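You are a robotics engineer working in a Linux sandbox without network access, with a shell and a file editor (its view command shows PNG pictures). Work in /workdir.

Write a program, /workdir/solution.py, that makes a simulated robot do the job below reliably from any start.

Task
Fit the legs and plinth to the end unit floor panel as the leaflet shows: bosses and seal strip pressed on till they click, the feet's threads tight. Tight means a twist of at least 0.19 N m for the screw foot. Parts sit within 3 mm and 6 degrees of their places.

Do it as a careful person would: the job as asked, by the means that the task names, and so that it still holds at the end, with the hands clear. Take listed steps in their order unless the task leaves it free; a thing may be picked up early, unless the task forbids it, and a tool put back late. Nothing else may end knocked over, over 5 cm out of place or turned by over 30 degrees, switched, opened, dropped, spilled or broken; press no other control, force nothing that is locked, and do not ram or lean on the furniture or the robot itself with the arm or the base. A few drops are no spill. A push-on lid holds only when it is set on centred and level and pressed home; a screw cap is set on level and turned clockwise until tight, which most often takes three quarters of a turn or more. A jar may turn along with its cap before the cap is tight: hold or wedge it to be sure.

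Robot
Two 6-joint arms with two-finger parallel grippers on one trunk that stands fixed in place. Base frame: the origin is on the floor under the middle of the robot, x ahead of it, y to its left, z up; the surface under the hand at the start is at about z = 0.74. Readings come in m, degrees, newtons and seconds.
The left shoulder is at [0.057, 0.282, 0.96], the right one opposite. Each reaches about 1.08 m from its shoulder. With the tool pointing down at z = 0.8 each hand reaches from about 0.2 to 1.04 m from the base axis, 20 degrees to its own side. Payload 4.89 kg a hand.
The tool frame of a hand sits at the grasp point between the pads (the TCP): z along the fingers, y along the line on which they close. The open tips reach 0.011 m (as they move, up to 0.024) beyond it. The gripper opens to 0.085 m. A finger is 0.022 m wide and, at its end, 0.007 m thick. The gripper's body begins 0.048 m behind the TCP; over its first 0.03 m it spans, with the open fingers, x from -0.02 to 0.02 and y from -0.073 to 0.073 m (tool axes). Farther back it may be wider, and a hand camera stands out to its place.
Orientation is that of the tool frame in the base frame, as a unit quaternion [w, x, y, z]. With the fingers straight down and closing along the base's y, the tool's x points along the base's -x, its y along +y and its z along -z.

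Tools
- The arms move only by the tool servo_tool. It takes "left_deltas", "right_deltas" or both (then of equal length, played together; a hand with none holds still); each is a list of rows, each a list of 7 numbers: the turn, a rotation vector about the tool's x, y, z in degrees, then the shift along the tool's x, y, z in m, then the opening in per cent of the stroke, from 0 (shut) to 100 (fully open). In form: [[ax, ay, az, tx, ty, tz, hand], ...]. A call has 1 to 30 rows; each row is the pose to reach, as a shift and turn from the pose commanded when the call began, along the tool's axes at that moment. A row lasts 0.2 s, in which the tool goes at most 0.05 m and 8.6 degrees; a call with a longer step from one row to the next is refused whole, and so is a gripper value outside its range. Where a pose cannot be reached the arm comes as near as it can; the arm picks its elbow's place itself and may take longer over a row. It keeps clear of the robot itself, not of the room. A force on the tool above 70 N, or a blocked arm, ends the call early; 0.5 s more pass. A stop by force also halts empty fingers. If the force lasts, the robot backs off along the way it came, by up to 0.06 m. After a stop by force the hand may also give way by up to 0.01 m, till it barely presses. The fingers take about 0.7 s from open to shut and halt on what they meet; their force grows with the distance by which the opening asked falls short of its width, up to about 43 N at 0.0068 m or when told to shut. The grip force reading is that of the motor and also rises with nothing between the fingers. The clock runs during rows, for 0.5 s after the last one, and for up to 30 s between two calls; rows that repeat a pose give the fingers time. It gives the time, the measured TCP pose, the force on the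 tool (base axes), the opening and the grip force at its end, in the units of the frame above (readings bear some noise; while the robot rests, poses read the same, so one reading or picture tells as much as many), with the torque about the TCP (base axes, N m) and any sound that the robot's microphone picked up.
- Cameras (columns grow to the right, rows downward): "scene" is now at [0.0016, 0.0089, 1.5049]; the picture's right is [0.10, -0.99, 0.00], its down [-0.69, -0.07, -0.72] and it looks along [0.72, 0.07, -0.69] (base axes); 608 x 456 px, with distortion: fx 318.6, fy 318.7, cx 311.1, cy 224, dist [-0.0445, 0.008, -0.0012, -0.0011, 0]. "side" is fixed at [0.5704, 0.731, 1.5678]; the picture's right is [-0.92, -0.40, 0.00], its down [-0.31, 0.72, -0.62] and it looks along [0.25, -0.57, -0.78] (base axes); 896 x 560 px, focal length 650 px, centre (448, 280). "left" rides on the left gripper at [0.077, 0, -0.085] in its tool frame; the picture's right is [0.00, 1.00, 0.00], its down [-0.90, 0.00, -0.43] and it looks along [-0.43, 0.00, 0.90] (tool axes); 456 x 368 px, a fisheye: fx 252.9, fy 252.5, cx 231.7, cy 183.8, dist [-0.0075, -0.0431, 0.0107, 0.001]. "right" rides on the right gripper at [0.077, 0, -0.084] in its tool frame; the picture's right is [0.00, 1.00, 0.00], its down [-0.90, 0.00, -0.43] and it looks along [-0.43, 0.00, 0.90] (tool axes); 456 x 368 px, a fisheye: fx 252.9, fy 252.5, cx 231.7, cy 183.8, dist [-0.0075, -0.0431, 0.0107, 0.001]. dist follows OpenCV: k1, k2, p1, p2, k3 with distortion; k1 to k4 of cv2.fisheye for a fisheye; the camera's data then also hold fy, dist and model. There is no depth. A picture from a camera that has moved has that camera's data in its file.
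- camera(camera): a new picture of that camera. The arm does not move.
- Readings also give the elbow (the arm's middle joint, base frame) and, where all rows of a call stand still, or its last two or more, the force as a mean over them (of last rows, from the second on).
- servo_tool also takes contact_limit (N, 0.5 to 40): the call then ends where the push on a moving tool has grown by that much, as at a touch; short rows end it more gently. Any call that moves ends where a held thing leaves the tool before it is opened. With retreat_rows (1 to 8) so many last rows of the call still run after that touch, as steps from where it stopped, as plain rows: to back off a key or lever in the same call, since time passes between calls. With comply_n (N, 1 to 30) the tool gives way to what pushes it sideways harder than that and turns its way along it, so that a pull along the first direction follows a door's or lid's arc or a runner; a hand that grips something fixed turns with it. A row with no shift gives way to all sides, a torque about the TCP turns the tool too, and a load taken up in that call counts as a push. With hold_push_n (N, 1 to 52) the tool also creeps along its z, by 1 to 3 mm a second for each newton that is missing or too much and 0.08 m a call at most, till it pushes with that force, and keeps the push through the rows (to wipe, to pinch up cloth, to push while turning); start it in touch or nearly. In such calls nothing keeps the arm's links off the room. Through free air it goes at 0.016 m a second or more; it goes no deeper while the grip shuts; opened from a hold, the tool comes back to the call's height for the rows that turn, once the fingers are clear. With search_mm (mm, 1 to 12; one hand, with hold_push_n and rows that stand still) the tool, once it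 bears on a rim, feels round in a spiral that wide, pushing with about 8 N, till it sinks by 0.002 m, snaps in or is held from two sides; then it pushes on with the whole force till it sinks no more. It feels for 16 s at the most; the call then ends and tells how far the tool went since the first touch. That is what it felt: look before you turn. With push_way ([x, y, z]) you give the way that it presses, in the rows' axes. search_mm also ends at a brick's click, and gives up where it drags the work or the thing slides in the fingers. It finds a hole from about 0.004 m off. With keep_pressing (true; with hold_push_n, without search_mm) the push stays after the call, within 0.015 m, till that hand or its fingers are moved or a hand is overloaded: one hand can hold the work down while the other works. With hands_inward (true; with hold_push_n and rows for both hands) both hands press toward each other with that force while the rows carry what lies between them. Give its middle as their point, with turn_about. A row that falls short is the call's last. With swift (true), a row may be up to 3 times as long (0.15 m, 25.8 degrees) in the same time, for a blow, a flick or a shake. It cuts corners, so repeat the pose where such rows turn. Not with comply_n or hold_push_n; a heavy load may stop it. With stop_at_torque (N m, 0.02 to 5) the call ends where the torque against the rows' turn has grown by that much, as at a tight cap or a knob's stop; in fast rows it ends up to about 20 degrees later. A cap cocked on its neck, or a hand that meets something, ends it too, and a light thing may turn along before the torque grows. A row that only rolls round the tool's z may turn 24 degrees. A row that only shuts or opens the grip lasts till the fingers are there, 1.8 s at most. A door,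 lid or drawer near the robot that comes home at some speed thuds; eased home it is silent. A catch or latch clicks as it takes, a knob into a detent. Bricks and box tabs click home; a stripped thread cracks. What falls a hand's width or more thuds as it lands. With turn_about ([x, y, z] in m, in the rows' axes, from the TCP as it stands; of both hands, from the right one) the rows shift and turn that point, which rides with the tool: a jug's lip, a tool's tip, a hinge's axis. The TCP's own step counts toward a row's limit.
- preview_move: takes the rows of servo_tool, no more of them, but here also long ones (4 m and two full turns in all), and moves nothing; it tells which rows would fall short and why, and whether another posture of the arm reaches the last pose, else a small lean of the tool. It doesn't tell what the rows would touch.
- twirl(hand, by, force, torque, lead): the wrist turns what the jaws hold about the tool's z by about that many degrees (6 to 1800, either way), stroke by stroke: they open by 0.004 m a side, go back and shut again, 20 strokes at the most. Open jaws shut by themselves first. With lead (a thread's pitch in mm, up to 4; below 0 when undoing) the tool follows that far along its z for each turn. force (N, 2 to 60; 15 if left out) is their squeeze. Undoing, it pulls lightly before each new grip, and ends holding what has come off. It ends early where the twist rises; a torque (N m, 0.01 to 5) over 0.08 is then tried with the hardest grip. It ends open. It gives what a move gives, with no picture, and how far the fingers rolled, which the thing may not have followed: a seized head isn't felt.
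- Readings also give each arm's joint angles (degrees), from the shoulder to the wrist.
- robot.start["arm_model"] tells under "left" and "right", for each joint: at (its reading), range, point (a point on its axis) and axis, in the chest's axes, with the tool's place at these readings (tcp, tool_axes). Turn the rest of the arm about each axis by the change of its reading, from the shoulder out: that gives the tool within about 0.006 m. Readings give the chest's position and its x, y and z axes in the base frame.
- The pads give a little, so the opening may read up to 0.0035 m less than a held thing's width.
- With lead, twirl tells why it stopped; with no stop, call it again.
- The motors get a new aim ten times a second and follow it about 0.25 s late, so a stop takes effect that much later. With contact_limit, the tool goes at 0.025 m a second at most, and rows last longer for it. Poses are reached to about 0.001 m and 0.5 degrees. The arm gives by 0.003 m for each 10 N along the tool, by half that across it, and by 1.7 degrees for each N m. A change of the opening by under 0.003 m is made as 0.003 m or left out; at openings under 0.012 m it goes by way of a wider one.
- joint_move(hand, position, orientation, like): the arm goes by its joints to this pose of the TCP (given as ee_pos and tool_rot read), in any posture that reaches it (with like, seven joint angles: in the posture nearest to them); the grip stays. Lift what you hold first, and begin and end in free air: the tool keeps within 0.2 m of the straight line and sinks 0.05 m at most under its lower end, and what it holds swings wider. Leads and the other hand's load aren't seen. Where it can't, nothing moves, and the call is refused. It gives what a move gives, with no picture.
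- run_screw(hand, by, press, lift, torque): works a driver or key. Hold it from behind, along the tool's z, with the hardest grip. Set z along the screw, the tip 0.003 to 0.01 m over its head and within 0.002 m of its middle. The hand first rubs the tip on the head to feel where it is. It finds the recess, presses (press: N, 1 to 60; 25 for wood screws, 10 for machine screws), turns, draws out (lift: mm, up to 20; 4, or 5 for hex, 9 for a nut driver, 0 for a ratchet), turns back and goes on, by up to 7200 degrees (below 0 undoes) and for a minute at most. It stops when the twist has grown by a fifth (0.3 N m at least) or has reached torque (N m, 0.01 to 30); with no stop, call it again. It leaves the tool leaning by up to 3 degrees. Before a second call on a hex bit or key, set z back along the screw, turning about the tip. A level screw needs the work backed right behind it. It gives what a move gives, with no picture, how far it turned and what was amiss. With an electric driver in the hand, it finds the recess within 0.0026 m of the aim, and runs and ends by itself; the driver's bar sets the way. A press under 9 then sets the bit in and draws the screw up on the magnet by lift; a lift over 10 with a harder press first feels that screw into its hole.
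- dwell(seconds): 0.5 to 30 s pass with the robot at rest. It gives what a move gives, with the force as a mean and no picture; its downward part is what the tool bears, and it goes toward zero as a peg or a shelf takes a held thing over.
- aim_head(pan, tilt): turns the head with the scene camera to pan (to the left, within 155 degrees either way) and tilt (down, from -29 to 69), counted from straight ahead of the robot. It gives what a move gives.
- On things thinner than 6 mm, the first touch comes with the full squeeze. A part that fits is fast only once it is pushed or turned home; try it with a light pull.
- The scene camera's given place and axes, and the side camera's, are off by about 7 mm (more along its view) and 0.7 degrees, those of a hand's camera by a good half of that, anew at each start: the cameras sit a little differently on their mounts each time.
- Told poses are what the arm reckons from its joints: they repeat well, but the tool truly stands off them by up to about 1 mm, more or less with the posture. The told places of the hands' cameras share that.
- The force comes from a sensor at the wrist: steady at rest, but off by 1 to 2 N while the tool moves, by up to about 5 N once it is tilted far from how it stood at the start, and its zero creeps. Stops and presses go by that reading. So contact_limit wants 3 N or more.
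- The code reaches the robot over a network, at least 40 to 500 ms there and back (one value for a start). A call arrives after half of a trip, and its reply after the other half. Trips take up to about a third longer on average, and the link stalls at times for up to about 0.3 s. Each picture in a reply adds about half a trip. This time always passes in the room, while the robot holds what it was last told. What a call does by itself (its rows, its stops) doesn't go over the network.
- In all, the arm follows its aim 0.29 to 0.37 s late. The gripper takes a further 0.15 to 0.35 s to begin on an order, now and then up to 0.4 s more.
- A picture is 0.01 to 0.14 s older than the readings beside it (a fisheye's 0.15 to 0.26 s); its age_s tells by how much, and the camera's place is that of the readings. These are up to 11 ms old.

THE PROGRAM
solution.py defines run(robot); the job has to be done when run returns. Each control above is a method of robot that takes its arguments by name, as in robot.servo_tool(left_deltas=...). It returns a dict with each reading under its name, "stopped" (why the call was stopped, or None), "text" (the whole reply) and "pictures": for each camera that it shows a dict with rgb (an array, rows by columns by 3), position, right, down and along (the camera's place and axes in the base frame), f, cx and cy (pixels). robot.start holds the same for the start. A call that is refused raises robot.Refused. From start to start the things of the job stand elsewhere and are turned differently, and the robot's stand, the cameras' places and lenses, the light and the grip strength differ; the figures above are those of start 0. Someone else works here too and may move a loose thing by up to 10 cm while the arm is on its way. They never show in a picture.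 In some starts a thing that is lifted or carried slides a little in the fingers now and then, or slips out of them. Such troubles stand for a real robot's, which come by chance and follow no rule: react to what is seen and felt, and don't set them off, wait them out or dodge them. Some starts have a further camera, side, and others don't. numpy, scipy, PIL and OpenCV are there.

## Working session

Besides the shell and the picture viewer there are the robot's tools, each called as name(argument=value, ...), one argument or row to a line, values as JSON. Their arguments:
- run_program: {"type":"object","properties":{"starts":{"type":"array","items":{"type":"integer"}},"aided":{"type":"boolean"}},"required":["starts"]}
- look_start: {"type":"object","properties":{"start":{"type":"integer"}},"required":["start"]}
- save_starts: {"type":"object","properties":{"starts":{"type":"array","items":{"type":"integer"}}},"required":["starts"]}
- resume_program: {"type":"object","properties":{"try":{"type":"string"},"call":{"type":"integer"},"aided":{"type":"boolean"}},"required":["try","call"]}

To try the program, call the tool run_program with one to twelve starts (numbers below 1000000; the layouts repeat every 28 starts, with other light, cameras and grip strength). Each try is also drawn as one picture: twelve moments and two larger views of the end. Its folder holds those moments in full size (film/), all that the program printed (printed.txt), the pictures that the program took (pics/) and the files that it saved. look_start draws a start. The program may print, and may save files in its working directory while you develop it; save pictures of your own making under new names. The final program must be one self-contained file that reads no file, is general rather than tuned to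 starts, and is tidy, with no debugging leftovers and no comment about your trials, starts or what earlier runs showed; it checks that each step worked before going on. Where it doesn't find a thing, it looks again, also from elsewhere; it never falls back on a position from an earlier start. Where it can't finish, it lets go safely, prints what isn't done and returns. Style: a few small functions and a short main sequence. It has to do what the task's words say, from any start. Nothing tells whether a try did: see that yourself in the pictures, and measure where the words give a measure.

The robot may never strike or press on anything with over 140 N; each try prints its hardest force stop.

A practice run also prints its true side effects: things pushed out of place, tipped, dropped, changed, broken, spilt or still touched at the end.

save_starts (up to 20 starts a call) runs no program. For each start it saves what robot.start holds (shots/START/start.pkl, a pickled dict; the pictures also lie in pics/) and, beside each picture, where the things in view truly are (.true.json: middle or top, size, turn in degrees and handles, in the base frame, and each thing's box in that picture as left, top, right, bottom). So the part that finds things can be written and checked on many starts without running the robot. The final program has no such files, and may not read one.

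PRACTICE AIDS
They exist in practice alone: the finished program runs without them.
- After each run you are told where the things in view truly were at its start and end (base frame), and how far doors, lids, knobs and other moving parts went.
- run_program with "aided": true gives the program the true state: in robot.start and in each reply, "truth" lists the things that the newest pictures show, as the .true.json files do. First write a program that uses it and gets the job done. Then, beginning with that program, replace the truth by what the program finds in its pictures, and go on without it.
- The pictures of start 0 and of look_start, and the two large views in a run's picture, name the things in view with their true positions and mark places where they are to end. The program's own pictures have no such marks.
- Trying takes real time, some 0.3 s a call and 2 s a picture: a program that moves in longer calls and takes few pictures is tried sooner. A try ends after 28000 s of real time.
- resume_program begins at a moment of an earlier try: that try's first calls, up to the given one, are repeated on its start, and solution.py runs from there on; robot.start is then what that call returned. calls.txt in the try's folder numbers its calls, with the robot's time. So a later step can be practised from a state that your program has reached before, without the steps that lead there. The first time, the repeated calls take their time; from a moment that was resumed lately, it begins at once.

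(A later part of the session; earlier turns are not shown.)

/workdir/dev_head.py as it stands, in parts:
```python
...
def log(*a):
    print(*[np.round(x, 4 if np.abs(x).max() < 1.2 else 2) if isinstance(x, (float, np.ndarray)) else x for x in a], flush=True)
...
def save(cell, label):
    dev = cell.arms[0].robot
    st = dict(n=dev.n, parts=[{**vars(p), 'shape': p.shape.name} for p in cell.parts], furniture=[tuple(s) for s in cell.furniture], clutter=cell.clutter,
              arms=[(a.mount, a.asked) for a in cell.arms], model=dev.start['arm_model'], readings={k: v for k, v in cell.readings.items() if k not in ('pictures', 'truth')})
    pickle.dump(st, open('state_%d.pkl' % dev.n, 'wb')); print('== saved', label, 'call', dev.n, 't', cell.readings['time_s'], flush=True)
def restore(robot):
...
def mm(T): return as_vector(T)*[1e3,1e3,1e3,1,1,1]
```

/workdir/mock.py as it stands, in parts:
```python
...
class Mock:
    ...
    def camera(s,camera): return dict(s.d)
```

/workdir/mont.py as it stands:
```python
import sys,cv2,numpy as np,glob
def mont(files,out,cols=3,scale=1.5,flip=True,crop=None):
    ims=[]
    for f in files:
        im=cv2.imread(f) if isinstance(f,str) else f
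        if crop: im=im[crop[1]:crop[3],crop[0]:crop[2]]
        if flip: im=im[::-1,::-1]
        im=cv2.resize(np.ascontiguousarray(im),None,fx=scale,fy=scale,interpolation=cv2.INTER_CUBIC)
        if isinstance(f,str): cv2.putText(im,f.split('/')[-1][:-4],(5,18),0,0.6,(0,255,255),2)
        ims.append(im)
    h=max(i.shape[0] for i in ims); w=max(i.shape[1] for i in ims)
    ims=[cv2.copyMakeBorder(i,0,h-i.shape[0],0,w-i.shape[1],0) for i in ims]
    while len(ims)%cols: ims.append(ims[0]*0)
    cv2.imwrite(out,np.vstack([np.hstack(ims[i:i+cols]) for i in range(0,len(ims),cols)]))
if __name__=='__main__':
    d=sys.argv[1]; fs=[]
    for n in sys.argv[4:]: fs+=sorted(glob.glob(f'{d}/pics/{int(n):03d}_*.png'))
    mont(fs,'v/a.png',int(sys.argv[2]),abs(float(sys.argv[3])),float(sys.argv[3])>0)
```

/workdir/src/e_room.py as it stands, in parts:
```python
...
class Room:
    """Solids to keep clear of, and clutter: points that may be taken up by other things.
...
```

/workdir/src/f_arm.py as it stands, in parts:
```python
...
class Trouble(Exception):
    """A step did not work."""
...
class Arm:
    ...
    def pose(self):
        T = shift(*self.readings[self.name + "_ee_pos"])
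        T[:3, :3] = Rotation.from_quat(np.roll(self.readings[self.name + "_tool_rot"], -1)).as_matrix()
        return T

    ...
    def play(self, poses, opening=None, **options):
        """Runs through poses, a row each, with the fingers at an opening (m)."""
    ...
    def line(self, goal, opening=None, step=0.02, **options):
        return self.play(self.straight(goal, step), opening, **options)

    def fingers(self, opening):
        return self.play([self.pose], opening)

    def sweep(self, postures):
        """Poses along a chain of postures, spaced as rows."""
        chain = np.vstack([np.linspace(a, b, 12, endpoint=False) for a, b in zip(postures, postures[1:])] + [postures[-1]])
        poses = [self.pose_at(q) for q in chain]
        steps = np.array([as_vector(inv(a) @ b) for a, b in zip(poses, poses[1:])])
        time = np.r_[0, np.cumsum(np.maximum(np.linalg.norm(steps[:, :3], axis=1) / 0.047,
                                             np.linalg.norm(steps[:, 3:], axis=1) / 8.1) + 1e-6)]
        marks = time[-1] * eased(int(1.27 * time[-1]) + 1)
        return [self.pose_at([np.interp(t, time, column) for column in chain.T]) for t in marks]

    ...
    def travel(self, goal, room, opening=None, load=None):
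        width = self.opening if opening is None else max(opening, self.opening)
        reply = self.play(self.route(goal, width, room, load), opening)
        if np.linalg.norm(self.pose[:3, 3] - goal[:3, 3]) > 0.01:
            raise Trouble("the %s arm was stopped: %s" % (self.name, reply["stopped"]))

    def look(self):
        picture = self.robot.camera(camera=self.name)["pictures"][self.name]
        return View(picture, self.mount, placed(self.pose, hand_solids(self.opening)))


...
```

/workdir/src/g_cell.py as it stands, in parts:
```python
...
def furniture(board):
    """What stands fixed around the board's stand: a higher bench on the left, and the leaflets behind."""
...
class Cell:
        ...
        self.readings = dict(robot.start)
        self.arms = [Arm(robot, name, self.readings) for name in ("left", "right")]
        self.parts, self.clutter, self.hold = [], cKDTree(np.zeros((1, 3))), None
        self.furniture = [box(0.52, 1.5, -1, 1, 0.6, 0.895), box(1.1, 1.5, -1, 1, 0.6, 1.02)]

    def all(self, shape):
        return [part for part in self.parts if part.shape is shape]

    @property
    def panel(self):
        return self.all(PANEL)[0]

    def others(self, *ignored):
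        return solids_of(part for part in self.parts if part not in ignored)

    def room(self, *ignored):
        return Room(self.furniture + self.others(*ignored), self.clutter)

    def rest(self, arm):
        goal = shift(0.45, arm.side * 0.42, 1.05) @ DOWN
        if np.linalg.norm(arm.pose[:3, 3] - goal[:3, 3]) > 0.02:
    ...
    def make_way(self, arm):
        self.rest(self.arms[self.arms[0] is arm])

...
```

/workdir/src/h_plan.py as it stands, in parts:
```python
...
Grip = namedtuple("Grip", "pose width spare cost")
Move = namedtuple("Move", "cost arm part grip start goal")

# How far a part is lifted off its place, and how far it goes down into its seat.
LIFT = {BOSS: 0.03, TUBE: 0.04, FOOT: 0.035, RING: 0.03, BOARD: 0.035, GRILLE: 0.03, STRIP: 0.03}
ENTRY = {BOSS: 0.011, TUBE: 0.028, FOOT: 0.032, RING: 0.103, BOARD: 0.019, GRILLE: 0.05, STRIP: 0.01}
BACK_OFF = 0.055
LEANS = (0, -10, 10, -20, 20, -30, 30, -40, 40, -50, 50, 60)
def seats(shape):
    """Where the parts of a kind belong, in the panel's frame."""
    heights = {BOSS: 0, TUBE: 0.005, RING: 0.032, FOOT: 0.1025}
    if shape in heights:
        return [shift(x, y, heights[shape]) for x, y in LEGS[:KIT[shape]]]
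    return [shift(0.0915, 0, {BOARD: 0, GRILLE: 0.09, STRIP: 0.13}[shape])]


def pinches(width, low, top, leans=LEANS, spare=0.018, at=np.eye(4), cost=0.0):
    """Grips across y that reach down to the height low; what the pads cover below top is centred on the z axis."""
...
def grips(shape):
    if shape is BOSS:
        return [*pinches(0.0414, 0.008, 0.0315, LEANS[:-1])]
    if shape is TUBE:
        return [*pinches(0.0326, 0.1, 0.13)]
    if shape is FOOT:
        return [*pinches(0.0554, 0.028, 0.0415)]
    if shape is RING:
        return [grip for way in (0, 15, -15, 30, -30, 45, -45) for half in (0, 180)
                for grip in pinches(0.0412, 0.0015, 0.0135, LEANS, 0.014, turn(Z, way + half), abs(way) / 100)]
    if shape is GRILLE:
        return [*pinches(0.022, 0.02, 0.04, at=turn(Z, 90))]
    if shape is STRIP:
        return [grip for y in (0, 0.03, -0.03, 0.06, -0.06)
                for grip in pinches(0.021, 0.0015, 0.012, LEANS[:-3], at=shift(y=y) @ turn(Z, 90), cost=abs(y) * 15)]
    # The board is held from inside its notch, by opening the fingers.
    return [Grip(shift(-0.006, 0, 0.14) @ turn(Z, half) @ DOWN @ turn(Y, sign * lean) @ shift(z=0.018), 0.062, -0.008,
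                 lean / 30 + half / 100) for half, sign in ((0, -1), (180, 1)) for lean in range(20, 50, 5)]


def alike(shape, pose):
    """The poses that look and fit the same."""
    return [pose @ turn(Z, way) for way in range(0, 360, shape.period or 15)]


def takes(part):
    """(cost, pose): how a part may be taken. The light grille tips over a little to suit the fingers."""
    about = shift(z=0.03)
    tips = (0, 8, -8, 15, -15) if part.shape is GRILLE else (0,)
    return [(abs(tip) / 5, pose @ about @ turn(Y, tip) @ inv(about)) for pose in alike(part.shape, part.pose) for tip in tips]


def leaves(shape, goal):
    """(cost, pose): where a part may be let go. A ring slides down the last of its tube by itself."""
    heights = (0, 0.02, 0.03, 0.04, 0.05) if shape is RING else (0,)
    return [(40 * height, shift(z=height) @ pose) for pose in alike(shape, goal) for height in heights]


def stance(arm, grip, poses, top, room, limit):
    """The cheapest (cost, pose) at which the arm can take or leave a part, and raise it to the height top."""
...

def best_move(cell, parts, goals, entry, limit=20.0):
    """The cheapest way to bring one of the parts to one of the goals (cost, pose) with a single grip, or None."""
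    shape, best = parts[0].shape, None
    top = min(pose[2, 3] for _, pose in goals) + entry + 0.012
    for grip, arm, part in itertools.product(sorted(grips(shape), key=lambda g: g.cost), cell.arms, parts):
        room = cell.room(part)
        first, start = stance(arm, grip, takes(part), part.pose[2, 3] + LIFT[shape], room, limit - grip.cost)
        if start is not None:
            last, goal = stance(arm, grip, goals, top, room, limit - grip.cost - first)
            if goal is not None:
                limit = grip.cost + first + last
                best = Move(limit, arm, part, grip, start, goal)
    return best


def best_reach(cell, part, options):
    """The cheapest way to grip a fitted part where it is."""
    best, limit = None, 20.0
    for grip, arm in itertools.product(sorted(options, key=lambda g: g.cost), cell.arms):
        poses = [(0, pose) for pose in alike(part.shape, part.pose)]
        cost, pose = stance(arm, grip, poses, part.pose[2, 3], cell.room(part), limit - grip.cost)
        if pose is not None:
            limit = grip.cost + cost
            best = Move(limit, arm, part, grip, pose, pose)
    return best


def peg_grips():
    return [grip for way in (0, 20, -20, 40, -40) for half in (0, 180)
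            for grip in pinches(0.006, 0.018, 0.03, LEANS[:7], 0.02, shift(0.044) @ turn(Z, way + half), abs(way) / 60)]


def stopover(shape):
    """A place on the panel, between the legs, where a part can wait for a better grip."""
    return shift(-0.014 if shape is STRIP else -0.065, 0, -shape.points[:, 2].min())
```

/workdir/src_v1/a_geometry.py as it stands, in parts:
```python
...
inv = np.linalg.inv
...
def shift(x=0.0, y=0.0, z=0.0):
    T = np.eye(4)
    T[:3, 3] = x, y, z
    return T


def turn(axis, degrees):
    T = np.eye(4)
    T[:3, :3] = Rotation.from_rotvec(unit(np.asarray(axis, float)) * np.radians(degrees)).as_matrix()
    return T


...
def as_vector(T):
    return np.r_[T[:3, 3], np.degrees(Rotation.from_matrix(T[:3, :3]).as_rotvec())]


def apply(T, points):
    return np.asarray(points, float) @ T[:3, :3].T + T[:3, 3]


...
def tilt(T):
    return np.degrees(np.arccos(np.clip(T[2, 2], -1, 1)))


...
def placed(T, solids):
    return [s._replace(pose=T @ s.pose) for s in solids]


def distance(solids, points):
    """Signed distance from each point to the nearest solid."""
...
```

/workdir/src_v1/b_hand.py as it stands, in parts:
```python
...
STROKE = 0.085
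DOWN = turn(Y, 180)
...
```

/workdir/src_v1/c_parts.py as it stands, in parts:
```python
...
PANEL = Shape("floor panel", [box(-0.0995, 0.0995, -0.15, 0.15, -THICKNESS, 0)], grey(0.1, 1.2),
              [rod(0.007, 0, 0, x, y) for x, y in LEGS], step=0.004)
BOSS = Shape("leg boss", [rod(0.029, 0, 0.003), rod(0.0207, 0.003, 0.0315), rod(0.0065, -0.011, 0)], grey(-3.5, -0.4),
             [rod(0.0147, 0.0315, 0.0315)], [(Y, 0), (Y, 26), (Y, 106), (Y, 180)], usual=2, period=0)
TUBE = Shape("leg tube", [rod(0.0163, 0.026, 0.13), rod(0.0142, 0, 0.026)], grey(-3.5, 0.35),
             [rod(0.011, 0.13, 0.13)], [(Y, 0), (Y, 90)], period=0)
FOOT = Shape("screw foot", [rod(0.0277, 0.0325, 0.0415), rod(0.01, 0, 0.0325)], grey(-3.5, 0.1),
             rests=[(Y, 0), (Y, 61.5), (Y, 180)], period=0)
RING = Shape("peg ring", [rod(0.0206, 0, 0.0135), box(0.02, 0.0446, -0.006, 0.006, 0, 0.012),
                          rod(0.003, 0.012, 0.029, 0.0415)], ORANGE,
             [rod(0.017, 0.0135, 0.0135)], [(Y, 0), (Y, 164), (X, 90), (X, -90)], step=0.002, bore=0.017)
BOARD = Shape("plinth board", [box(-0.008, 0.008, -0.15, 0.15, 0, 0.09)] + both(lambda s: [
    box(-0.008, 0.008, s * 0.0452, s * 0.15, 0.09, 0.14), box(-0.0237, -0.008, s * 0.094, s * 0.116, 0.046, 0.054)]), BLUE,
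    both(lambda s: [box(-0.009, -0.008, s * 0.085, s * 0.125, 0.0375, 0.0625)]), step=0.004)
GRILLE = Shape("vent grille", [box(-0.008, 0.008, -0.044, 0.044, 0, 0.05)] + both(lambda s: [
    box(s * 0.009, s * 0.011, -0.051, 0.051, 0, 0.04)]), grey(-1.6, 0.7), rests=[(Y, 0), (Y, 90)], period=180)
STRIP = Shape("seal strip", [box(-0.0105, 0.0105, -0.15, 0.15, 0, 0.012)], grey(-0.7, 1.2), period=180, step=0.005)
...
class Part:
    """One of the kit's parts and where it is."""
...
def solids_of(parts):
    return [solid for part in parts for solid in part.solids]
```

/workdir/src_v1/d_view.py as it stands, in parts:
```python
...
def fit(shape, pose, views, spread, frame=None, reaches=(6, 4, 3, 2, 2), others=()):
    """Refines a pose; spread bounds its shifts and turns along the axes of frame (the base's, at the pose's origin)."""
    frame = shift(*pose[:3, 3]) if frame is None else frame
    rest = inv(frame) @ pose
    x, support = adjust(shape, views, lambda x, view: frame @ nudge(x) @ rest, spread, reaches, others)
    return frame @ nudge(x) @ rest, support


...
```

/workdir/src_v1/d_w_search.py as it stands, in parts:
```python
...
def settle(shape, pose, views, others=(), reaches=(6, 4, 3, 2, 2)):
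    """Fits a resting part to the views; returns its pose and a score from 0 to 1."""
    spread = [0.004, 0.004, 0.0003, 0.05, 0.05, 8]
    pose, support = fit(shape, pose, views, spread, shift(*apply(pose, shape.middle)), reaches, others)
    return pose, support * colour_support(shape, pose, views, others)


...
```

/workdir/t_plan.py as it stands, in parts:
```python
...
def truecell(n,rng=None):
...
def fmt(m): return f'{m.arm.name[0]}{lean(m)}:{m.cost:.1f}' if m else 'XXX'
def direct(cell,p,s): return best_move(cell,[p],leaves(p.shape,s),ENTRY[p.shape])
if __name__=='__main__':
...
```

View /workdir/v/a.png

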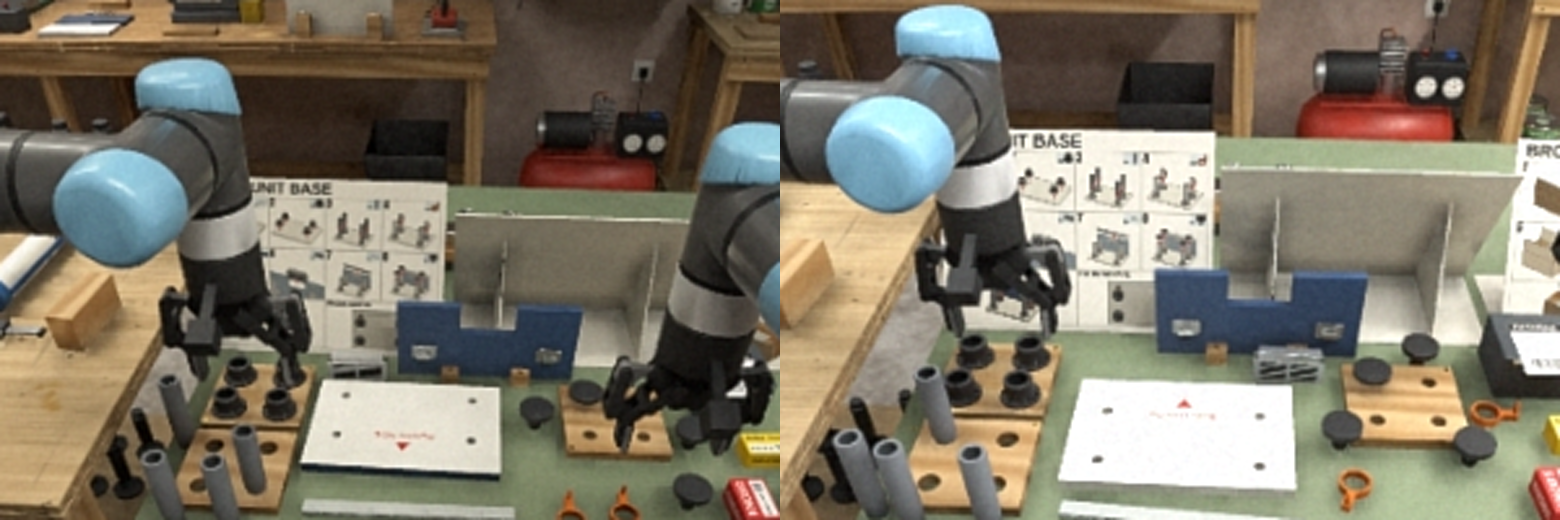

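```bash
cd /workdir; export OMP_NUM_THREADS=1; python3 - <<'EOF'
p='/workdir/src/h_plan.py'; s=open(p).read()
a=s.index("    # The board is held from inside"); b=s.index("def alike")
s=s[:a]+'''    # The board is held from inside its notch by opening the fingers, or by its faces under the notch.
    inside = [Grip(shift(-0.006, 0, 0.14) @ turn(Z, half) @ DOWN @ turn(Y, sign * lean) @ shift(z=0.018), 0.062, -0.008,
                   lean / 30 + half / 100) for half, sign in ((0, -1), (180, 1)) for lean in range(20, 50, 5)]
    return inside + [grip for way in (90, -90) for grip in pinches(0.016, 0.065, 0.09, (0, 10), at=turn(Z, way))]


'''+s[b:]
s=s.replace("tips = (0, 8, -8, 15, -15) if","tips = (0, 10, -10, 20, -20, 30, -30) if").replace("abs(tip) / 5","abs(tip) / 6")
s=s.replace("pinches(0.022, 0.02, 0.04, at=turn(Z, 90))","pinches(0.022, 0.02, 0.04, LEANS, 0.022, turn(Z, 90))")
a=s.index("def best_move"); b=s.index("def best_reach")
s=s[:a]+'''def best_move(arms, part, goals, entry, room, limit=20.0):
    """The cheapest way to bring the part to one of the goals (cost, pose) with a single grip, or None."""
    best, top = None, min(pose[2, 3] for _, pose in goals) + entry + 0.012
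    for grip, arm in itertools.product(sorted(grips(part.shape), key=lambda g: g.cost), arms):
        first, start = stance(arm, grip, takes(part), part.pose[2, 3] + LIFT[part.shape], room, limit - grip.cost)
        if start is not None:
            last, goal = stance(arm, grip, goals, top, room, limit - grip.cost - first)
            if goal is not None:
                limit = grip.cost + first + last
                best = Move(limit, arm, part, grip, start, goal)
    return best


def fitting_move(cell, part, seat, start=None, limit=20.0):
    """The best move to the seat, from where the part is or from start. The grille and strip come after the board."""
    room = cell.room(part)
    if part.shape in (GRILLE, STRIP) and not cell.board.fitted:
        board = placed(cell.panel.pose @ seats(BOARD)[0], BOARD.solids)
        room = Room(cell.furniture + cell.others(part, cell.board) + board, cell.clutter)
    there = part if start is None else Part(part.shape, start)
    return best_move(cell.arms, there, leaves(part.shape, cell.panel.pose @ seat), ENTRY[part.shape], room, limit)


def stopovers(shape):
    """Places on the panel where a part can wait for a better grip."""
    if shape is BOARD:
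        return [seats(BOARD)[0] @ turn(Z, 180)]
    ways = (0, 25, -25) if shape is GRILLE else (0,)
    return [shift(x, 0, -shape.points[:, 2].min()) @ turn(Z, way) for x in (-0.014, -0.065, 0.03) for way in ways]


def stopover_move(cell, part, seat, limit):
    """The first of two moves by way of a stopover, with the cost of both; None if that is over the limit."""
    best, room = None, cell.room(part)
    for spot in stopovers(part.shape):
        spot = cell.panel.pose @ spot
        if distance(cell.others(part, cell.panel), apply(spot, part.shape.points)).min() > 0.003:
            second = fitting_move(cell, part, seat, spot, limit)
            goals = [(0, pose) for pose in alike(part.shape, spot)]
            first = second and best_move(cell.arms, part, goals, 0.02, room, limit - second.cost)
            if first:
                limit = first.cost + second.cost
                best = first._replace(cost=limit)
    return best


'''+s[b:]
s=s[:s.index("def stopover(shape)")]
open(p,'w').write(s)
p='/workdir/src/g_cell.py'; s=open(p).read()
s=s.replace('''    def others(self''','''    @property
    def board(self):
        return self.all(BOARD)[0]

    def others(self''')
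open(p,'w').write(s)
p='/workdir/t_plan.py'; s=open(p).read()
s=s[:s.index("def direct")]+'''def both_ways(cell,p,s):
    m=fitting_move(cell,p,s); o=p.shape.name.split()[-1]+' '+fmt(m)
    if not m or m.cost>5:
        m=stopover_move(cell,p,s,m.cost-1 if m else 20); o+=' park '+fmt(m)
        if m:
            o+=' tip%.0f x%.0f'%(tilt(m.start),1000*(inv(cell.panel.pose)@m.goal)[0,3]); p.pose=m.goal; o+=' then '+fmt(fitting_move(cell,p,s))
    return o
if __name__=='__main__':
  for n in map(int,sys.argv[1:]):
    cell=truecell(n); out=[]; t0=time.time(); P=cell.panel.pose
    for sh in (BOSS,TUBE,RING):
        for p,s in zip(cell.all(sh),seats(sh)): p.pose=P@s; p.fitted=True
    for sh in (STRIP,GRILLE,BOARD): out.append(both_ways(cell,cell.all(sh)[0],seats(sh)[0]))
    print(n,np.round(P[:2,3],2),' | '.join(out),round(time.time()-t0),flush=True)
'''
open(p,'w').write(s)
EOF
(python3 t_plan.py $(seq 0 2 27) > /tmp/p0.txt 2>&1 & python3 t_plan.py $(seq 1 2 27) > /tmp/p1.txt 2>&1; wait); sort -n /tmp/p0.txt /tmp/p1.txt
```

```text
0 [0.79 0.13] strip XXX park l0:3.9 tip0 x-14 then l0:2.0 | grille l-10:0.9 | board l35:3.9 3
1 [0.78 0.03] strip l-20:0.7 | grille l-20:4.3 | board r-25:0.9 1
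2 [ 0.8  -0.05] strip r-20:0.9 | grille XXX park l0:4.4 tip20 x-65 then r-20:0.9 | board r-20:0.7 7
3 [0.79 0.08] strip l-10:0.4 | grille l-10:2.3 | board l-35:2.8 0
4 [0.8  0.15] strip l-10:0.3 | grille l40:5.5 park l0:2.2 tip10 x-65 then l-10:0.3 | board l-30:1.1 4
5 [0.79 0.01] strip r-20:0.9 | grille l-30:4.2 | board r-25:0.9 1
6 [0.79 0.06] strip l-10:0.7 | grille l-30:4.4 | board r-30:1.2 1
7 [0.8  0.17] strip XXX park l0:4.0 tip0 x-14 then l0:2.0 | grille l-20:1.0 | board l30:3.4 3
8 [0.81 0.17] strip l-10:0.5 | grille XXX park l-20:1.5 tip0 x-65 then l-10:0.4 | board l-30:1.5 4
9 [0.8  0.06] strip l-30:1.7 | grille XXX park l-10:5.0 tip10 x-14 then r-30:2.4 | board r-30:1.2 9
10 [0.82 0.13] strip l-20:1.1 | grille l-30:3.5 | board l-30:2.1 1
11 [0.81 0.06] strip l-30:1.5 | grille XXX park l-20:3.2 tip0 x-14 then l-30:2.3 | board r-30:1.2 6
12 [0.81 0.17] strip l-10:0.5 | grille XXX park l-10:0.7 tip0 x-65 then l-10:0.4 | board l-30:1.9 3
13 [0.8  0.11] strip l-10:0.5 | grille l40:3.1 | board l-35:2.9 1
14 [ 0.8  -0.05] strip r-20:0.9 | grille XXX park l-10:2.9 tip10 x-65 then r-20:1.0 | board r-20:0.7 6
15 [ 0.81 -0.02] strip r-20:0.9 | grille XXX park l-20:3.5 tip10 x-65 then r-20:1.0 | board r-20:0.7 6
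16 [0.8  0.07] strip l-20:0.8 | grille l-20:2.7 | board r-30:1.6 0
17 [0.8  0.02] strip l-20:1.1 | grille XXX park l-20:3.4 tip10 x-65 then l-20:1.1 | board r-25:0.9 6
18 [0.8  0.04] strip l-20:1.0 | grille l40:3.4 | board r-30:1.2 1
19 [0.8  0.16] strip l-10:0.4 | grille l-20:2.4 | board l-30:1.1 0
20 [0.8  0.02] strip l-20:1.2 | grille XXX park l0:6.1 tip20 x-14 then l-30:2.2 | board r-25:0.9 9
21 [0.82 0.11] strip l-20:0.8 | grille XXX park l-10:2.2 tip0 x-65 then l-20:0.8 | board r40:4.1 5
22 [0.84 0.08] strip XXX park l0:3.9 tip0 x-14 then l0:2.0 | grille XXX park XXX | board XXX park r-30:2.0 tip0 x92 then l0:0.3 6
23 [0.79 0.05] strip l-20:0.7 | grille XXX park r-10:6.0 tip20 x-65 then l-20:0.8 | board r-30:1.2 10
24 [0.82 0.02] strip l-30:1.8 | grille XXX park l-10:5.1 tip10 x-14 then l-30:2.7 | board r-25:0.9 8
25 [0.8  0.06] strip l-20:0.7 | grille l40:6.4 park l-20:1.3 tip0 x-65 then l-20:0.6 | board r-30:2.4 4
26 [0.8  0.05] strip l-20:0.9 | grille l-30:1.8 | board r-30:1.2 1
27 [0.8  0.07] strip l-20:0.7 | grille XXX park l-10:1.0 tip0 x-65 then l-20:0.7 | board r-30:1.2 4
```

```bash
cd /workdir; export OMP_NUM_THREADS=1; python3 - <<'EOF'
p='/workdir/src/h_plan.py'; s=open(p).read()
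a=s.index("def fitting_move"); b=s.index("    there = part if")
s=s[:a]+'''def fitting_move(cell, part, seat, start=None, limit=20.0):
    """The best move to the seat, from where the part is or from start, once the earlier steps are done."""
    earlier = ORDER[:ORDER.index(part.shape)]
    done = [Part(shape, cell.panel.pose @ place) for shape in earlier for place in seats(shape)]
    rest = [other for other in cell.parts if other is not part and other.shape not in earlier]
    room = Room(cell.furniture + solids_of(done + rest), cell.clutter)
'''+s[b:]
s=s.replace("# How far a part is lifted","ORDER = [BOSS, TUBE, RING, BOARD, GRILLE, STRIP, FOOT]\n# How far a part is lifted")
open(p,'w').write(s)
p='/workdir/t_plan.py'; s=open(p).read()
s=s[:s.index("    for sh in (BOSS,TUBE,RING)")]+'''    for sh in ORDER:
        if sh is TUBE:
            for x in (STRIP,GRILLE): out.append(both_ways(cell,cell.all(x)[0],seats(x)[0]))
        if sh is BOARD: out.append(both_ways(cell,cell.board,seats(sh)[0]))
        o=[]
        for s in seats(sh):
            best=None
            for p in [p for p in cell.all(sh) if not p.fitted]: best=fitting_move(cell,p,s,limit=best.cost if best else 20) or best
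            p=best.part if best else p; p.pose=P@s; p.fitted=True; o.append(fmt(best))
        out.append(sh.name.split()[-1]+' '+' '.join(o))
    print(n,' | '.join(out),round(time.time()-t0),flush=True)
'''
open(p,'w').write(s)
EOF
(python3 t_plan.py $(seq 0 2 27) > /tmp/p0.txt 2>&1 & python3 t_plan.py $(seq 1 2 27) > /tmp/p1.txt 2>&1; wait); sort -n /tmp/p0.txt /tmp/p1.txt | sed 's/boss [^|]*| //; s/tube [^|]*| //' | cut -c1-230; grep -c XXX /tmp/p0.txt;  grep -E "(boss|tube)[^|]*XXX" /tmp/p?.txt
```

```text
0 strip XXX park l0:4.4 tip0 x-14 then l0:2.5 | grille l-10:0.9 | ring r0:3.0 l-10:3.0 | board l35:3.9 | board l35:3.9 | grille l-10:0.9 | strip l0:2.5 | foot l0:0.0 l-10:0.1 r-10:0.1 l-20:1.0 21
1 strip l-20:1.2 | grille l-20:4.3 | ring r-20:3.3 r0:3.4 | board r-25:0.9 | board r-25:0.9 | grille l-20:4.3 | strip l-20:1.2 | foot r-20:0.4 r0:0.0 r0:0.0 r0:0.0 16
2 strip r-20:1.4 | grille XXX park l0:4.4 tip20 x-65 then r-20:0.9 | ring r-10:3.3 r0:3.4 | board r-20:0.7 | board r-20:0.7 | grille r-20:0.9 | strip r-20:1.4 | foot r-10:0.1 r0:0.0 r0:0.0 r0:0.0 22
3 strip l-10:0.9 | grille l-10:2.3 | ring l0:3.4 r0:3.3 | board l-35:2.8 | board l-35:2.8 | grille l-10:2.3 | strip l-10:0.9 | foot l-20:0.4 r0:0.0 r-10:0.1 r0:0.0 16
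4 strip l-10:0.8 | grille l40:5.5 park l0:2.2 tip10 x-65 then l-10:0.3 | ring l0:3.2 l0:3.3 | board l-30:1.1 | board l-30:1.1 | grille l-10:0.3 | strip l-10:0.8 | foot l-20:0.5 r-10:0.1 r-20:0.4 r-10:0.1 21
5 strip r-20:1.4 | grille l-30:4.2 | ring l0:3.4 r0:3.2 | board r-25:0.9 | board r-25:0.9 | grille l-30:4.2 | strip r-20:1.4 | foot r-20:0.4 r0:0.0 r0:0.0 r0:0.0 16
6 strip l-10:1.2 | grille l-30:4.4 | ring l0:3.2 r0:2.9 | board r-30:1.2 | board r-30:1.2 | grille l-30:4.4 | strip l-10:1.2 | foot l-10:0.1 r0:0.0 r-10:0.1 r0:0.0 17
7 strip XXX park l0:5.0 tip0 x-14 then l0:2.5 | grille l-20:1.0 | ring r0:3.2 l-10:3.7 | board l30:3.4 | board l30:3.4 | grille l-20:1.0 | strip l0:2.5 | foot r0:0.0 l0:0.0 l-10:0.1 r-50:3.5 16
8 strip l-10:1.0 | grille XXX park l-20:1.5 tip0 x-65 then l-10:0.4 | ring l0:2.9 l0:2.9 | board l-30:1.5 | board l-30:1.5 | grille l-10:0.4 | strip l-10:1.0 | foot l0:0.0 l-10:0.1 l-30:1.0 r0:0.0 23
9 strip r-20:1.9 | grille XXX park l0:4.7 tip10 x-14 then r-30:2.4 | ring l0:3.0 r0:3.0 | board r-30:1.2 | board r-30:1.2 | grille r-30:2.4 | strip r-20:1.9 | foot l-10:0.1 r0:0.0 r-10:0.2 r0:0.0 27
10 strip l-20:1.6 | grille l-30:3.5 | ring l0:3.0 r-10:3.3 | board l-30:2.1 | board l-30:2.1 | grille l-30:3.5 | strip l-20:1.6 | foot l-10:0.1 l-10:0.1 l-20:0.4 r0:0.0 17
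11 strip l-20:1.9 | grille XXX park l-20:3.2 tip0 x-14 then l-30:2.3 | ring l0:2.9 r0:2.9 | board r-30:1.2 | board r-30:1.2 | grille l-30:2.3 | strip l-20:1.9 | foot l-20:0.8 r0:0.0 r-10:0.1 r0:0.0 25
12 strip l-10:1.0 | grille XXX park l-10:0.7 tip0 x-65 then l-10:0.4 | ring l0:3.2 l0:3.2 | board l-30:1.9 | board l-30:1.9 | grille l-10:0.4 | strip l-10:1.0 | foot l0:0.0 l-10:0.1 l-30:1.0 r0:0.0 20
13 strip l-10:1.0 | grille l40:3.1 | ring l0:3.0 r0:3.1 | board l-35:2.9 | board l-35:2.9 | grille l40:3.1 | strip l-10:1.0 | foot l0:0.0 r-10:0.1 r-20:0.4 r-10:0.1 20
14 strip r-20:1.4 | grille XXX park l-10:2.9 tip10 x-65 then r-20:1.0 | ring r-10:3.1 r0:4.6 | board r-20:0.7 | board r-20:0.7 | grille r-20:1.0 | strip r-20:1.4 | foot r-10:0.1 r0:0.0 r0:0.0 r0:0.0 19
15 strip r-20:1.4 | grille XXX park l-20:3.5 tip10 x-65 then r-20:1.0 | ring r-20:3.5 r0:3.2 | board r-20:0.7 | board r-20:0.7 | grille r-20:1.0 | strip r-20:1.4 | foot r-20:0.4 r0:0.0 r0:0.0 r0:0.0 22
16 strip l-20:1.3 | grille l-20:2.7 | ring r-30:3.8 r0:2.9 | board r-30:1.6 | board r-30:1.6 | grille l-20:2.7 | strip l-20:1.3 | foot l0:0.0 r-10:0.1 r-10:0.1 r0:0.0 14
17 strip l-20:1.6 | grille XXX park l-20:3.4 tip10 x-65 then l-20:1.1 | ring r20:4.0 r0:3.4 | board r-25:0.9 | board r-25:0.9 | grille l-20:1.1 | strip l-20:1.6 | foot r-20:0.4 r0:0.0 r0:0.0 r0:0.0 20
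18 strip l-20:1.5 | grille l40:3.4 | ring l0:3.1 r0:3.0 | board r-30:1.2 | board r-30:1.2 | grille l40:3.4 | strip l-20:1.5 | foot l-10:0.1 r0:0.0 r-10:0.1 r0:0.0 18
19 strip l-10:0.8 | grille l-20:2.4 | ring l0:3.4 r-10:3.3 | board l-30:1.1 | board l-30:1.1 | grille l-20:2.4 | strip l-10:0.8 | foot l-10:0.1 r-10:0.1 r-20:0.6 r-10:0.1 15
20 strip l-20:1.7 | grille XXX park l0:5.7 tip20 x-14 then l-30:2.2 | ring l-20:3.3 r0:3.0 | board r-25:0.9 | board r-25:0.9 | grille l-30:2.2 | strip l-20:1.7 | foot r-20:0.4 r0:0.0 r-10:0.1 r0:0.0 24
21 strip l-20:1.3 | grille XXX park l-10:1.4 tip0 x-65 then l-20:0.8 | ring l0:3.0 r-10:3.5 | board r40:4.1 | board r40:4.1 | grille l-20:0.8 | strip l-20:1.3 | foot l-20:0.4 r-10:0.1 r-20:0.4 r0:0.0 21
22 strip XXX park l0:4.4 tip0 x-14 then l0:2.5 | grille XXX park XXX | ring l0:3.2 l0:3.4 | board XXX park r-30:2.0 tip0 x92 then l0:0.3 | board l0:0.3 | grille XXX | strip l0:2.5 | foot r0:0.0 r-20:0.4 r-10:0.4 r-40:1.8 24
23 strip l-20:1.2 | grille XXX park r-10:6.0 tip20 x-65 then l-20:0.8 | ring l0:3.4 r0:3.1 | board r-30:1.2 | board r-30:1.2 | grille l-20:0.8 | strip l-20:1.2 | foot l-10:0.1 r0:0.0 r-10:0.1 r0:0.0 23
24 strip l-20:2.1 | grille XXX park l-10:5.1 tip10 x-14 then l-30:2.7 | ring l0:2.9 r0:2.9 | board r-25:0.9 | board r-25:0.9 | grille l-30:2.7 | strip l-20:2.1 | foot r-20:0.6 r0:0.0 r-10:0.1 r0:0.0 24
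25 strip l-20:1.2 | grille l40:6.4 park l-20:1.3 tip0 x-65 then l-20:0.6 | ring l0:2.9 r0:3.3 | board r-30:2.4 | board r-30:2.4 | grille l-20:0.6 | strip l-20:1.2 | foot l-10:0.1 r-10:0.1 r-10:0.1 r0:0.0 20
26 strip l-20:1.4 | grille l-30:1.8 | ring l0:3.3 r0:2.9 | board r-30:1.2 | board r-30:1.2 | grille l-30:1.8 | strip l-20:1.4 | foot r-20:0.6 r0:0.0 r-10:0.1 r0:0.0 16
27 strip l-20:1.2 | grille XXX park l-10:1.0 tip0 x-65 then l-20:0.7 | ring l0:3.3 r0:3.2 | board r-30:1.2 | board r-30:1.2 | grille l-20:0.7 | strip l-20:1.2 | foot l-20:0.8 r0:0.0 r-10:0.1 r0:0.0 20
8
```

```bash
cd /workdir; export OMP_NUM_THREADS=1; sed -i 's/for x in (-0.014, -0.065, 0.03)/for x in (-0.014, -0.065, 0.014)/' src/h_plan.py; python3 t_plan.py 22 &
cat > src/i_skills.py <<'EOF'
# ---------------------------------------------------------------- taking, carrying and letting go

class Hold:
    """A part in a hand."""

    def __init__(self, arm, part, grip, pose):
        self.arm, self.part, self.grip = arm, part, grip
        self.offset = inv(arm.pose) @ pose

    @property
    def pose(self):
        return self.arm.pose @ self.offset

    @property
    def firm(self):
        return abs(self.arm.opening - self.grip.width) < 0.005

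    def check(self):
        if not self.firm:
            raise Trouble("the %s is not in the fingers" % self.part.shape.name)

    def move(self, pose, **options):
        reply = self.arm.line(pose @ inv(self.offset), **options)
        self.check()
        return reply

    def push(self, force, rows=8, **options):
        """Presses straight down; tells whether something clicked."""
        return clicked(self.arm.press(force, rows, **options))

    def height(self, goal):
        return self.pose[2, 3] - goal[2, 3]


def clicked(reply):
    return any(line.startswith("heard") and ("snap" in line or "click" in line) for line in reply["text"].splitlines())


def reach(cell, move):
    """Brings the fingers round a part, with a last look at it on the way."""
    arm, part, grip = move.arm, move.part, move.grip
    tool = move.start @ grip.pose
    cell.make_way(arm)
    arm.travel(tool @ shift(z=-BACK_OFF), cell.room(), grip.width + grip.spare)
    pose, score = settle(part.shape, part.pose, [arm.look()], cell.others(part))
    log("reach", part.shape.name, arm.name, "cost %.1f score %.2f" % (move.cost, score), "moved", mm(shift(*-part.pose[:3, 3]) @ pose @ inv(part.pose) @ shift(*part.pose[:3, 3])), "at", pose[:3, 3])
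    tool, part.pose = pose @ inv(part.pose) @ tool, pose
    arm.line(tool @ shift(z=-0.8 * BACK_OFF))
    arm.line(tool, contact_limit=5 if grip.spare < 0 else 8)
    return tool


def pick(cell, move):
    arm, part, grip = move.arm, move.part, move.grip
    tool = reach(cell, move)
    arm.fingers(STROKE if grip.spare < 0 else 0)
    hold = cell.hold = Hold(arm, part, grip, tool @ inv(grip.pose))
    log("  width", arm.opening, "off", 1000 * as_vector(inv(tool) @ arm.pose)[:3], arm.force)
    hold.check()
    hold.move(shift(z=LIFT[part.shape]) @ hold.pose, step=0.01)
    return hold


def carry(cell, hold, pose):
    load = apply(hold.offset, hold.part.shape.points)
    hold.arm.travel(pose @ inv(hold.offset), cell.room(hold.part), load=load)
    hold.check()


def inspect(cell, hold):
    """Takes a picture and finds how the part really sits in the fingers."""
    view, shape, tool = hold.arm.look(), hold.part.shape, hold.arm.pose
    spread = [0.004, 0.0005, 0.004, 1, 5, 8 if shape is RING else 1]
    pose, score = fit(shape, hold.pose, [view], spread, tool, (8, 6, 4, 3, 2, 2))
    log("  held %.2f" % score, mm(inv(tool) @ pose @ inv(hold.pose) @ tool))
    hold.offset = inv(tool) @ pose
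    return view


def let_go(cell, hold):
    arm = hold.arm
    hold.part.pose, cell.hold = hold.pose, None
    arm.fingers(hold.grip.width + hold.grip.spare)
    arm.line(arm.pose @ shift(z=-BACK_OFF))


def park(cell, move):
    """Sets a part down at a stopover."""
    hold = pick(cell, move)
    carry(cell, hold, shift(z=0.03) @ move.goal)
    inspect(cell, hold)
    hold.move(shift(z=0.006) @ move.goal)
    hold.move(shift(z=-0.003) @ move.goal, contact_limit=4)
    log("  parked at", 1000 * hold.height(move.goal), hold.arm.force)
    let_go(cell, hold)
    hold.part.pose = move.goal


def line_up(cell, hold, goal):
    """Brings the part over its seat, and corrects the goal by a look at the part that carries that seat."""
    shape = hold.part.shape
    carry(cell, hold, shift(z=ENTRY[shape] + 0.012) @ goal)
    view = inspect(cell, hold)
    base = min(cell.all(BASE[shape]), key=lambda part: np.linalg.norm(part.middle - goal[:3, 3]))
    spread = [0.003, 0.003, 0.0003, 0.05, 0.05, 2 if base.shape.period else 0.01]
    others = cell.others(base, hold.part) + placed(hold.pose, shape.solids)
    pose, score = fit(base.shape, base.pose, [view], spread, shift(*base.middle), others=others)
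    log("  base %s %.2f" % (base.shape.name, score), mm(inv(base.pose) @ pose))
    goal = pose @ inv(base.pose) @ goal
    hold.move(shift(z=ENTRY[shape] + 0.003) @ goal)
    return goal


BASE = {BOSS: PANEL, TUBE: PANEL, RING: TUBE, BOARD: PANEL, GRILLE: BOARD, STRIP: BOARD, FOOT: TUBE}


EOF
python3 - <<'EOF'
p='/workdir/src/f_arm.py'; s=open(p).read()
s=s.replace('''    def sweep(self''','''    def press(self, force, rows=8, **options):
        return self.play([self.pose] * rows, hold_push_n=force, push_way=list(map(float, -self.pose[2, :3])), **options)

    def sweep(self''')
open(p,'w').write(s)
EOF
cat >> dev_head.py <<'EOF'
def truth(cell, *names):
    for t in cell.arms[0].robot.last.get('truth') or []:
        if any(n in t['name'] for n in names) and np.linalg.norm(np.array(t['centre'])[:2]-cell.panel.pose[:2,3])<0.17: print('      true', t['name'], t['centre'], 'yaw', t['yaw'], 'tilt', t['tilt'])
EOF
cat > ex8.py <<'EOF'
def where(hold,goal,t): log('  ',t,(hold.pose[:3,3]-goal[:3,3])*1000,'F',hold.arm.force,'w',hold.arm.opening)
def best(cell,shape,seat):
    m=None
    for p in [p for p in cell.all(shape) if not p.fitted]: m=fitting_move(cell,p,seat,limit=m.cost if m else 20) or m
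    return m
def after(cell,part,arm,sp):
    v=arm.look(); p,s=fit(part.shape,part.pose,[v],sp,others=cell.others(part)); log('  after',s,mm(inv(part.pose)@p)); return p
def run(robot):
    cell,resumed=restore(robot); P=cell.panel.pose
    for t in cell.all(TUBE): t.pose=shift(z=0.002)@t.pose
    cell.board.pose=shift(.983,-.1495,.746); cell.furniture=furniture(cell.board.pose)
    g=cell.all(GRILLE)[0]
    park(cell,stopover_move(cell,g,seats(GRILLE)[0],20))
    for s in seats(RING):
        m=best(cell,RING,s); hold=pick(cell,m); arm=hold.arm; goal=line_up(cell,hold,P@s); where(hold,goal,'above')
        hold.move(shift(z=(m.goal-P@s)[2,3])@goal,contact_limit=5); where(hold,goal,'down')
        arm.look(); truth(cell,'ring'); arm.fingers(0.046); let_go(cell,hold); m.part.pose=P@s; m.part.fitted=True
        m.part.pose=after(cell,m.part,arm,[.001,.001,.003,1,1,8]); truth(cell,'ring')
    for ring,s in ((r,min(seats(RING),key=lambda s:np.linalg.norm((P@s-r.pose)[:3,3]))) for r in cell.all(RING)):
        m=best_reach(cell,ring,peg_grips()); arm=m.arm
        tool=reach(cell,m); arm.fingers(0); log('peg',arm.opening,arm.force)
        arm.line(P@s@m.grip.pose); log('  turned',arm.force); arm.fingers(0.026); arm.line(arm.pose@shift(z=-BACK_OFF)); ring.pose=P@s
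        after(cell,ring,arm,[.001,.001,.003,1,1,8]); truth(cell,'ring')
    save(cell,'rings')
    s=seats(BOARD)[0]; m=best(cell,BOARD,s); hold=pick(cell,m); arm=hold.arm; goal=line_up(cell,hold,P@s); where(hold,goal,'above')
    hold.move(shift(z=-0.004)@goal,contact_limit=7); where(hold,goal,'down')
    if abs(hold.height(goal))>0.004: return
    let_go(cell,hold); m.part.pose=P@s; m.part.fitted=True
    m.part.pose=after(cell,m.part,arm,[.002,.002,.002,1,1,1]); truth(cell,'ring','board')
    save(cell,'board')
    s=seats(GRILLE)[0]; m=best(cell,GRILLE,s); hold=pick(cell,m); arm=hold.arm; goal=line_up(cell,hold,m.goal); where(hold,goal,'above')
    hold.move(shift(z=-0.003)@goal,contact_limit=5); where(hold,goal,'down')
    if hold.height(goal)>0.04: hold.push(8,3,search_mm=3); where(hold,goal,'search')
    hold.push(8); where(hold,goal,'push')
    let_go(cell,hold); m.part.pose=P@s; m.part.fitted=True
    after(cell,m.part,arm,[.002,.002,.002,1,1,1]); truth(cell,'grille','board')
    save(cell,'grille')
    s=seats(STRIP)[0]; m=best(cell,STRIP,s); hold=pick(cell,m); arm=hold.arm; goal=line_up(cell,hold,m.goal); where(hold,goal,'above')
    hold.move(shift(z=-0.003)@goal,contact_limit=5); where(hold,goal,'down'); arm.look()
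    for f in (10,20,30):
        c=hold.push(f); where(hold,goal,'push %d'%f)
        if c: break
    let_go(cell,hold); m.part.pose=P@s; m.part.fitted=True
    after(cell,m.part,arm,[.002,.002,.002,1,1,1]); truth(cell,'strip','board'); arm.robot.camera(camera='side')
    save(cell,'strip')
EOF
wait; ./build.sh ex8.py runs/007_start2/state_142.pkl
```

```text
22 boss l0:0.1 l0:0.1 l-10:0.5 l0:0.1 | strip XXX park l0:4.4 tip0 x-14 then l0:2.5 | grille XXX park XXX | tube l0:0.0 l0:0.0 r-10:0.2 l0:0.2 | ring l0:3.2 l0:3.4 | board XXX park r-30:2.0 tip0 x92 then l0:0.3 | board l0:0.3 | grille XXX | strip l0:2.5 | foot r0:0.0 r-20:0.4 r-10:0.4 r-40:1.8 23
```

resume_program(
  try="007_start2",
  call=142,
  aided=true,
)

```text
start 2: the program crashed; ended at 366 s after 18 calls; force stops 0; side effects: none; picture: runs/012_start2/film.png
truly, at the start (base frame, m): end unit floor panel middle [0.8, -0.05, 0.749], turned -90.0 degrees; leg tube middle [0.756, 0.322, 0.805], turned 170.0 degrees; leg tube middle [0.887, 0.33, 0.805], turned -22.0 degrees; leg tube middle [0.631, 0.221, 0.805], turned 46.0 degrees; leg tube middle [0.745, 0.13, 0.805], turned -175.0 degrees; plinth peg ring middle [0.655, -0.253, 0.755], turned 61.0 degrees; plinth peg ring middle [0.719, -0.435, 0.755], turned 92.0 degrees; notched plinth board middle [0.975, -0.15, 0.816], turned -90.0 degrees; plinth vent grille middle [0.969, 0.069, 0.765], turned -110.0 degrees; leg boss middle [0.854, 0.267, 0.768], turned -90.0 degrees; screw foot middle [0.965, -0.407, 0.761], turned 86.0 degrees; leg boss middle [0.854, 0.183, 0.768], turned -90.0 degrees; screw foot middle [0.814, -0.454, 0.761], turned -128.0 degrees; leg boss middle [0.936, 0.267, 0.768], turned -90.0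 degrees; screw foot middle [0.906, -0.313, 0.761], turned -90.0 degrees; leg boss middle [0.936, 0.183, 0.768], turned -90.0 degrees
truly, at the end (base frame, m): end unit floor panel middle [0.8, -0.05, 0.749], turned -90.0 degrees; leg tube middle [0.834, 0.055, 0.828], turned 80.0 degrees; leg tube middle [0.739, 0.054, 0.828], turned -127.0 degrees; leg tube middle [0.834, -0.156, 0.828], turned 16.0 degrees; leg tube middle [0.738, -0.155, 0.828], turned 171.0 degrees; plinth peg ring middle [0.661, -0.322, 0.755], turned 65.0 degrees; plinth peg ring middle [0.719, -0.435, 0.755], turned 92.0 degrees; notched plinth board middle [0.975, -0.15, 0.816], turned -90.0 degrees; plinth vent grille middle [0.735, -0.049, 0.783], turned -114.0 degrees; leg boss middle [0.739, 0.055, 0.769], turned -150.0 degrees; screw foot middle [0.965, -0.407, 0.761], turned 86.0 degrees; leg boss middle [0.834, 0.055, 0.769], turned -105.0 degrees; screw foot middle [0.814, -0.454, 0.761], turned -128.0 degrees; leg boss middle [0.738, -0.155, 0.769], turned -120.0 degrees; screw foot middle [0.906, -0.313, 0.761], turned -90.0 degrees; leg boss middle [0.833, -0.155, 0.769], turned -120.0 degrees
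    #144 pic left
reach vent grille left cost 4.4 score 0.60 moved [-0.4339 -0.0851 -0.0112  0.0014  0.0007  0.0161] at [0.9686 0.0692 0.7397]
    #146 330s servo_tool {'contact_limit': 8}  
  width 0.0221 off [-0.0998 -0.1652 -0.9282] [ 0.3 -0.1  3.1]
    #150 pic left
  held 0.55 [ 1.28 -0.29 -6.45 -0.25 -1.05  0.12]
    #152 342s servo_tool {'contact_limit': 4} stopped in row 1 (left hand): TOUCH 
  parked at 5.03 [ 0.2 -0.2  1.1]
    #157 pic right
reach peg ring right cost 3.3 score 0.00 moved [-1.14  1.73  0.01  0.   -0.    0.79] at [ 0.6663 -0.2572  0.7396]
    #159 364s servo_tool {'contact_limit': 8}  
  width 0.0 off [ 0.605   0.3221 -0.6406] [-0.9  0.3  3.7]
Traceback (most recent call last):
  File "solution.py", line 1180, in run
    m=best(cell,RING,s); hold=pick(cell,m); arm=hold.arm; goal=line_up(cell,hold,P@s); where(hold,goal,'above')
                              ~~~~^^^^^^^^
  File "solution.py", line 1074, in pick
    hold.check()
    ~~~~~~~~~~^^
  File "solution.py", line 1035, in check
    raise Trouble("the %s is not in the fingers" % self.part.shape.name)
<run_path>.Trouble: the peg ring is not in the fingers
```

```bash
cd /workdir; ls runs/012_start2/pics | tail -12; python3 - <<'EOF'
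import glob
from mont import mont
fs=sorted(glob.glob('runs/012_start2/pics/*.png'))[-3:]
mont(fs,'v/a.png',3,1.4,True)
EOF
```

```text
175_left.json
175_left.png
177_left.json
177_left.png
184_left.json
184_left.png
192_right.json
192_right.png
```

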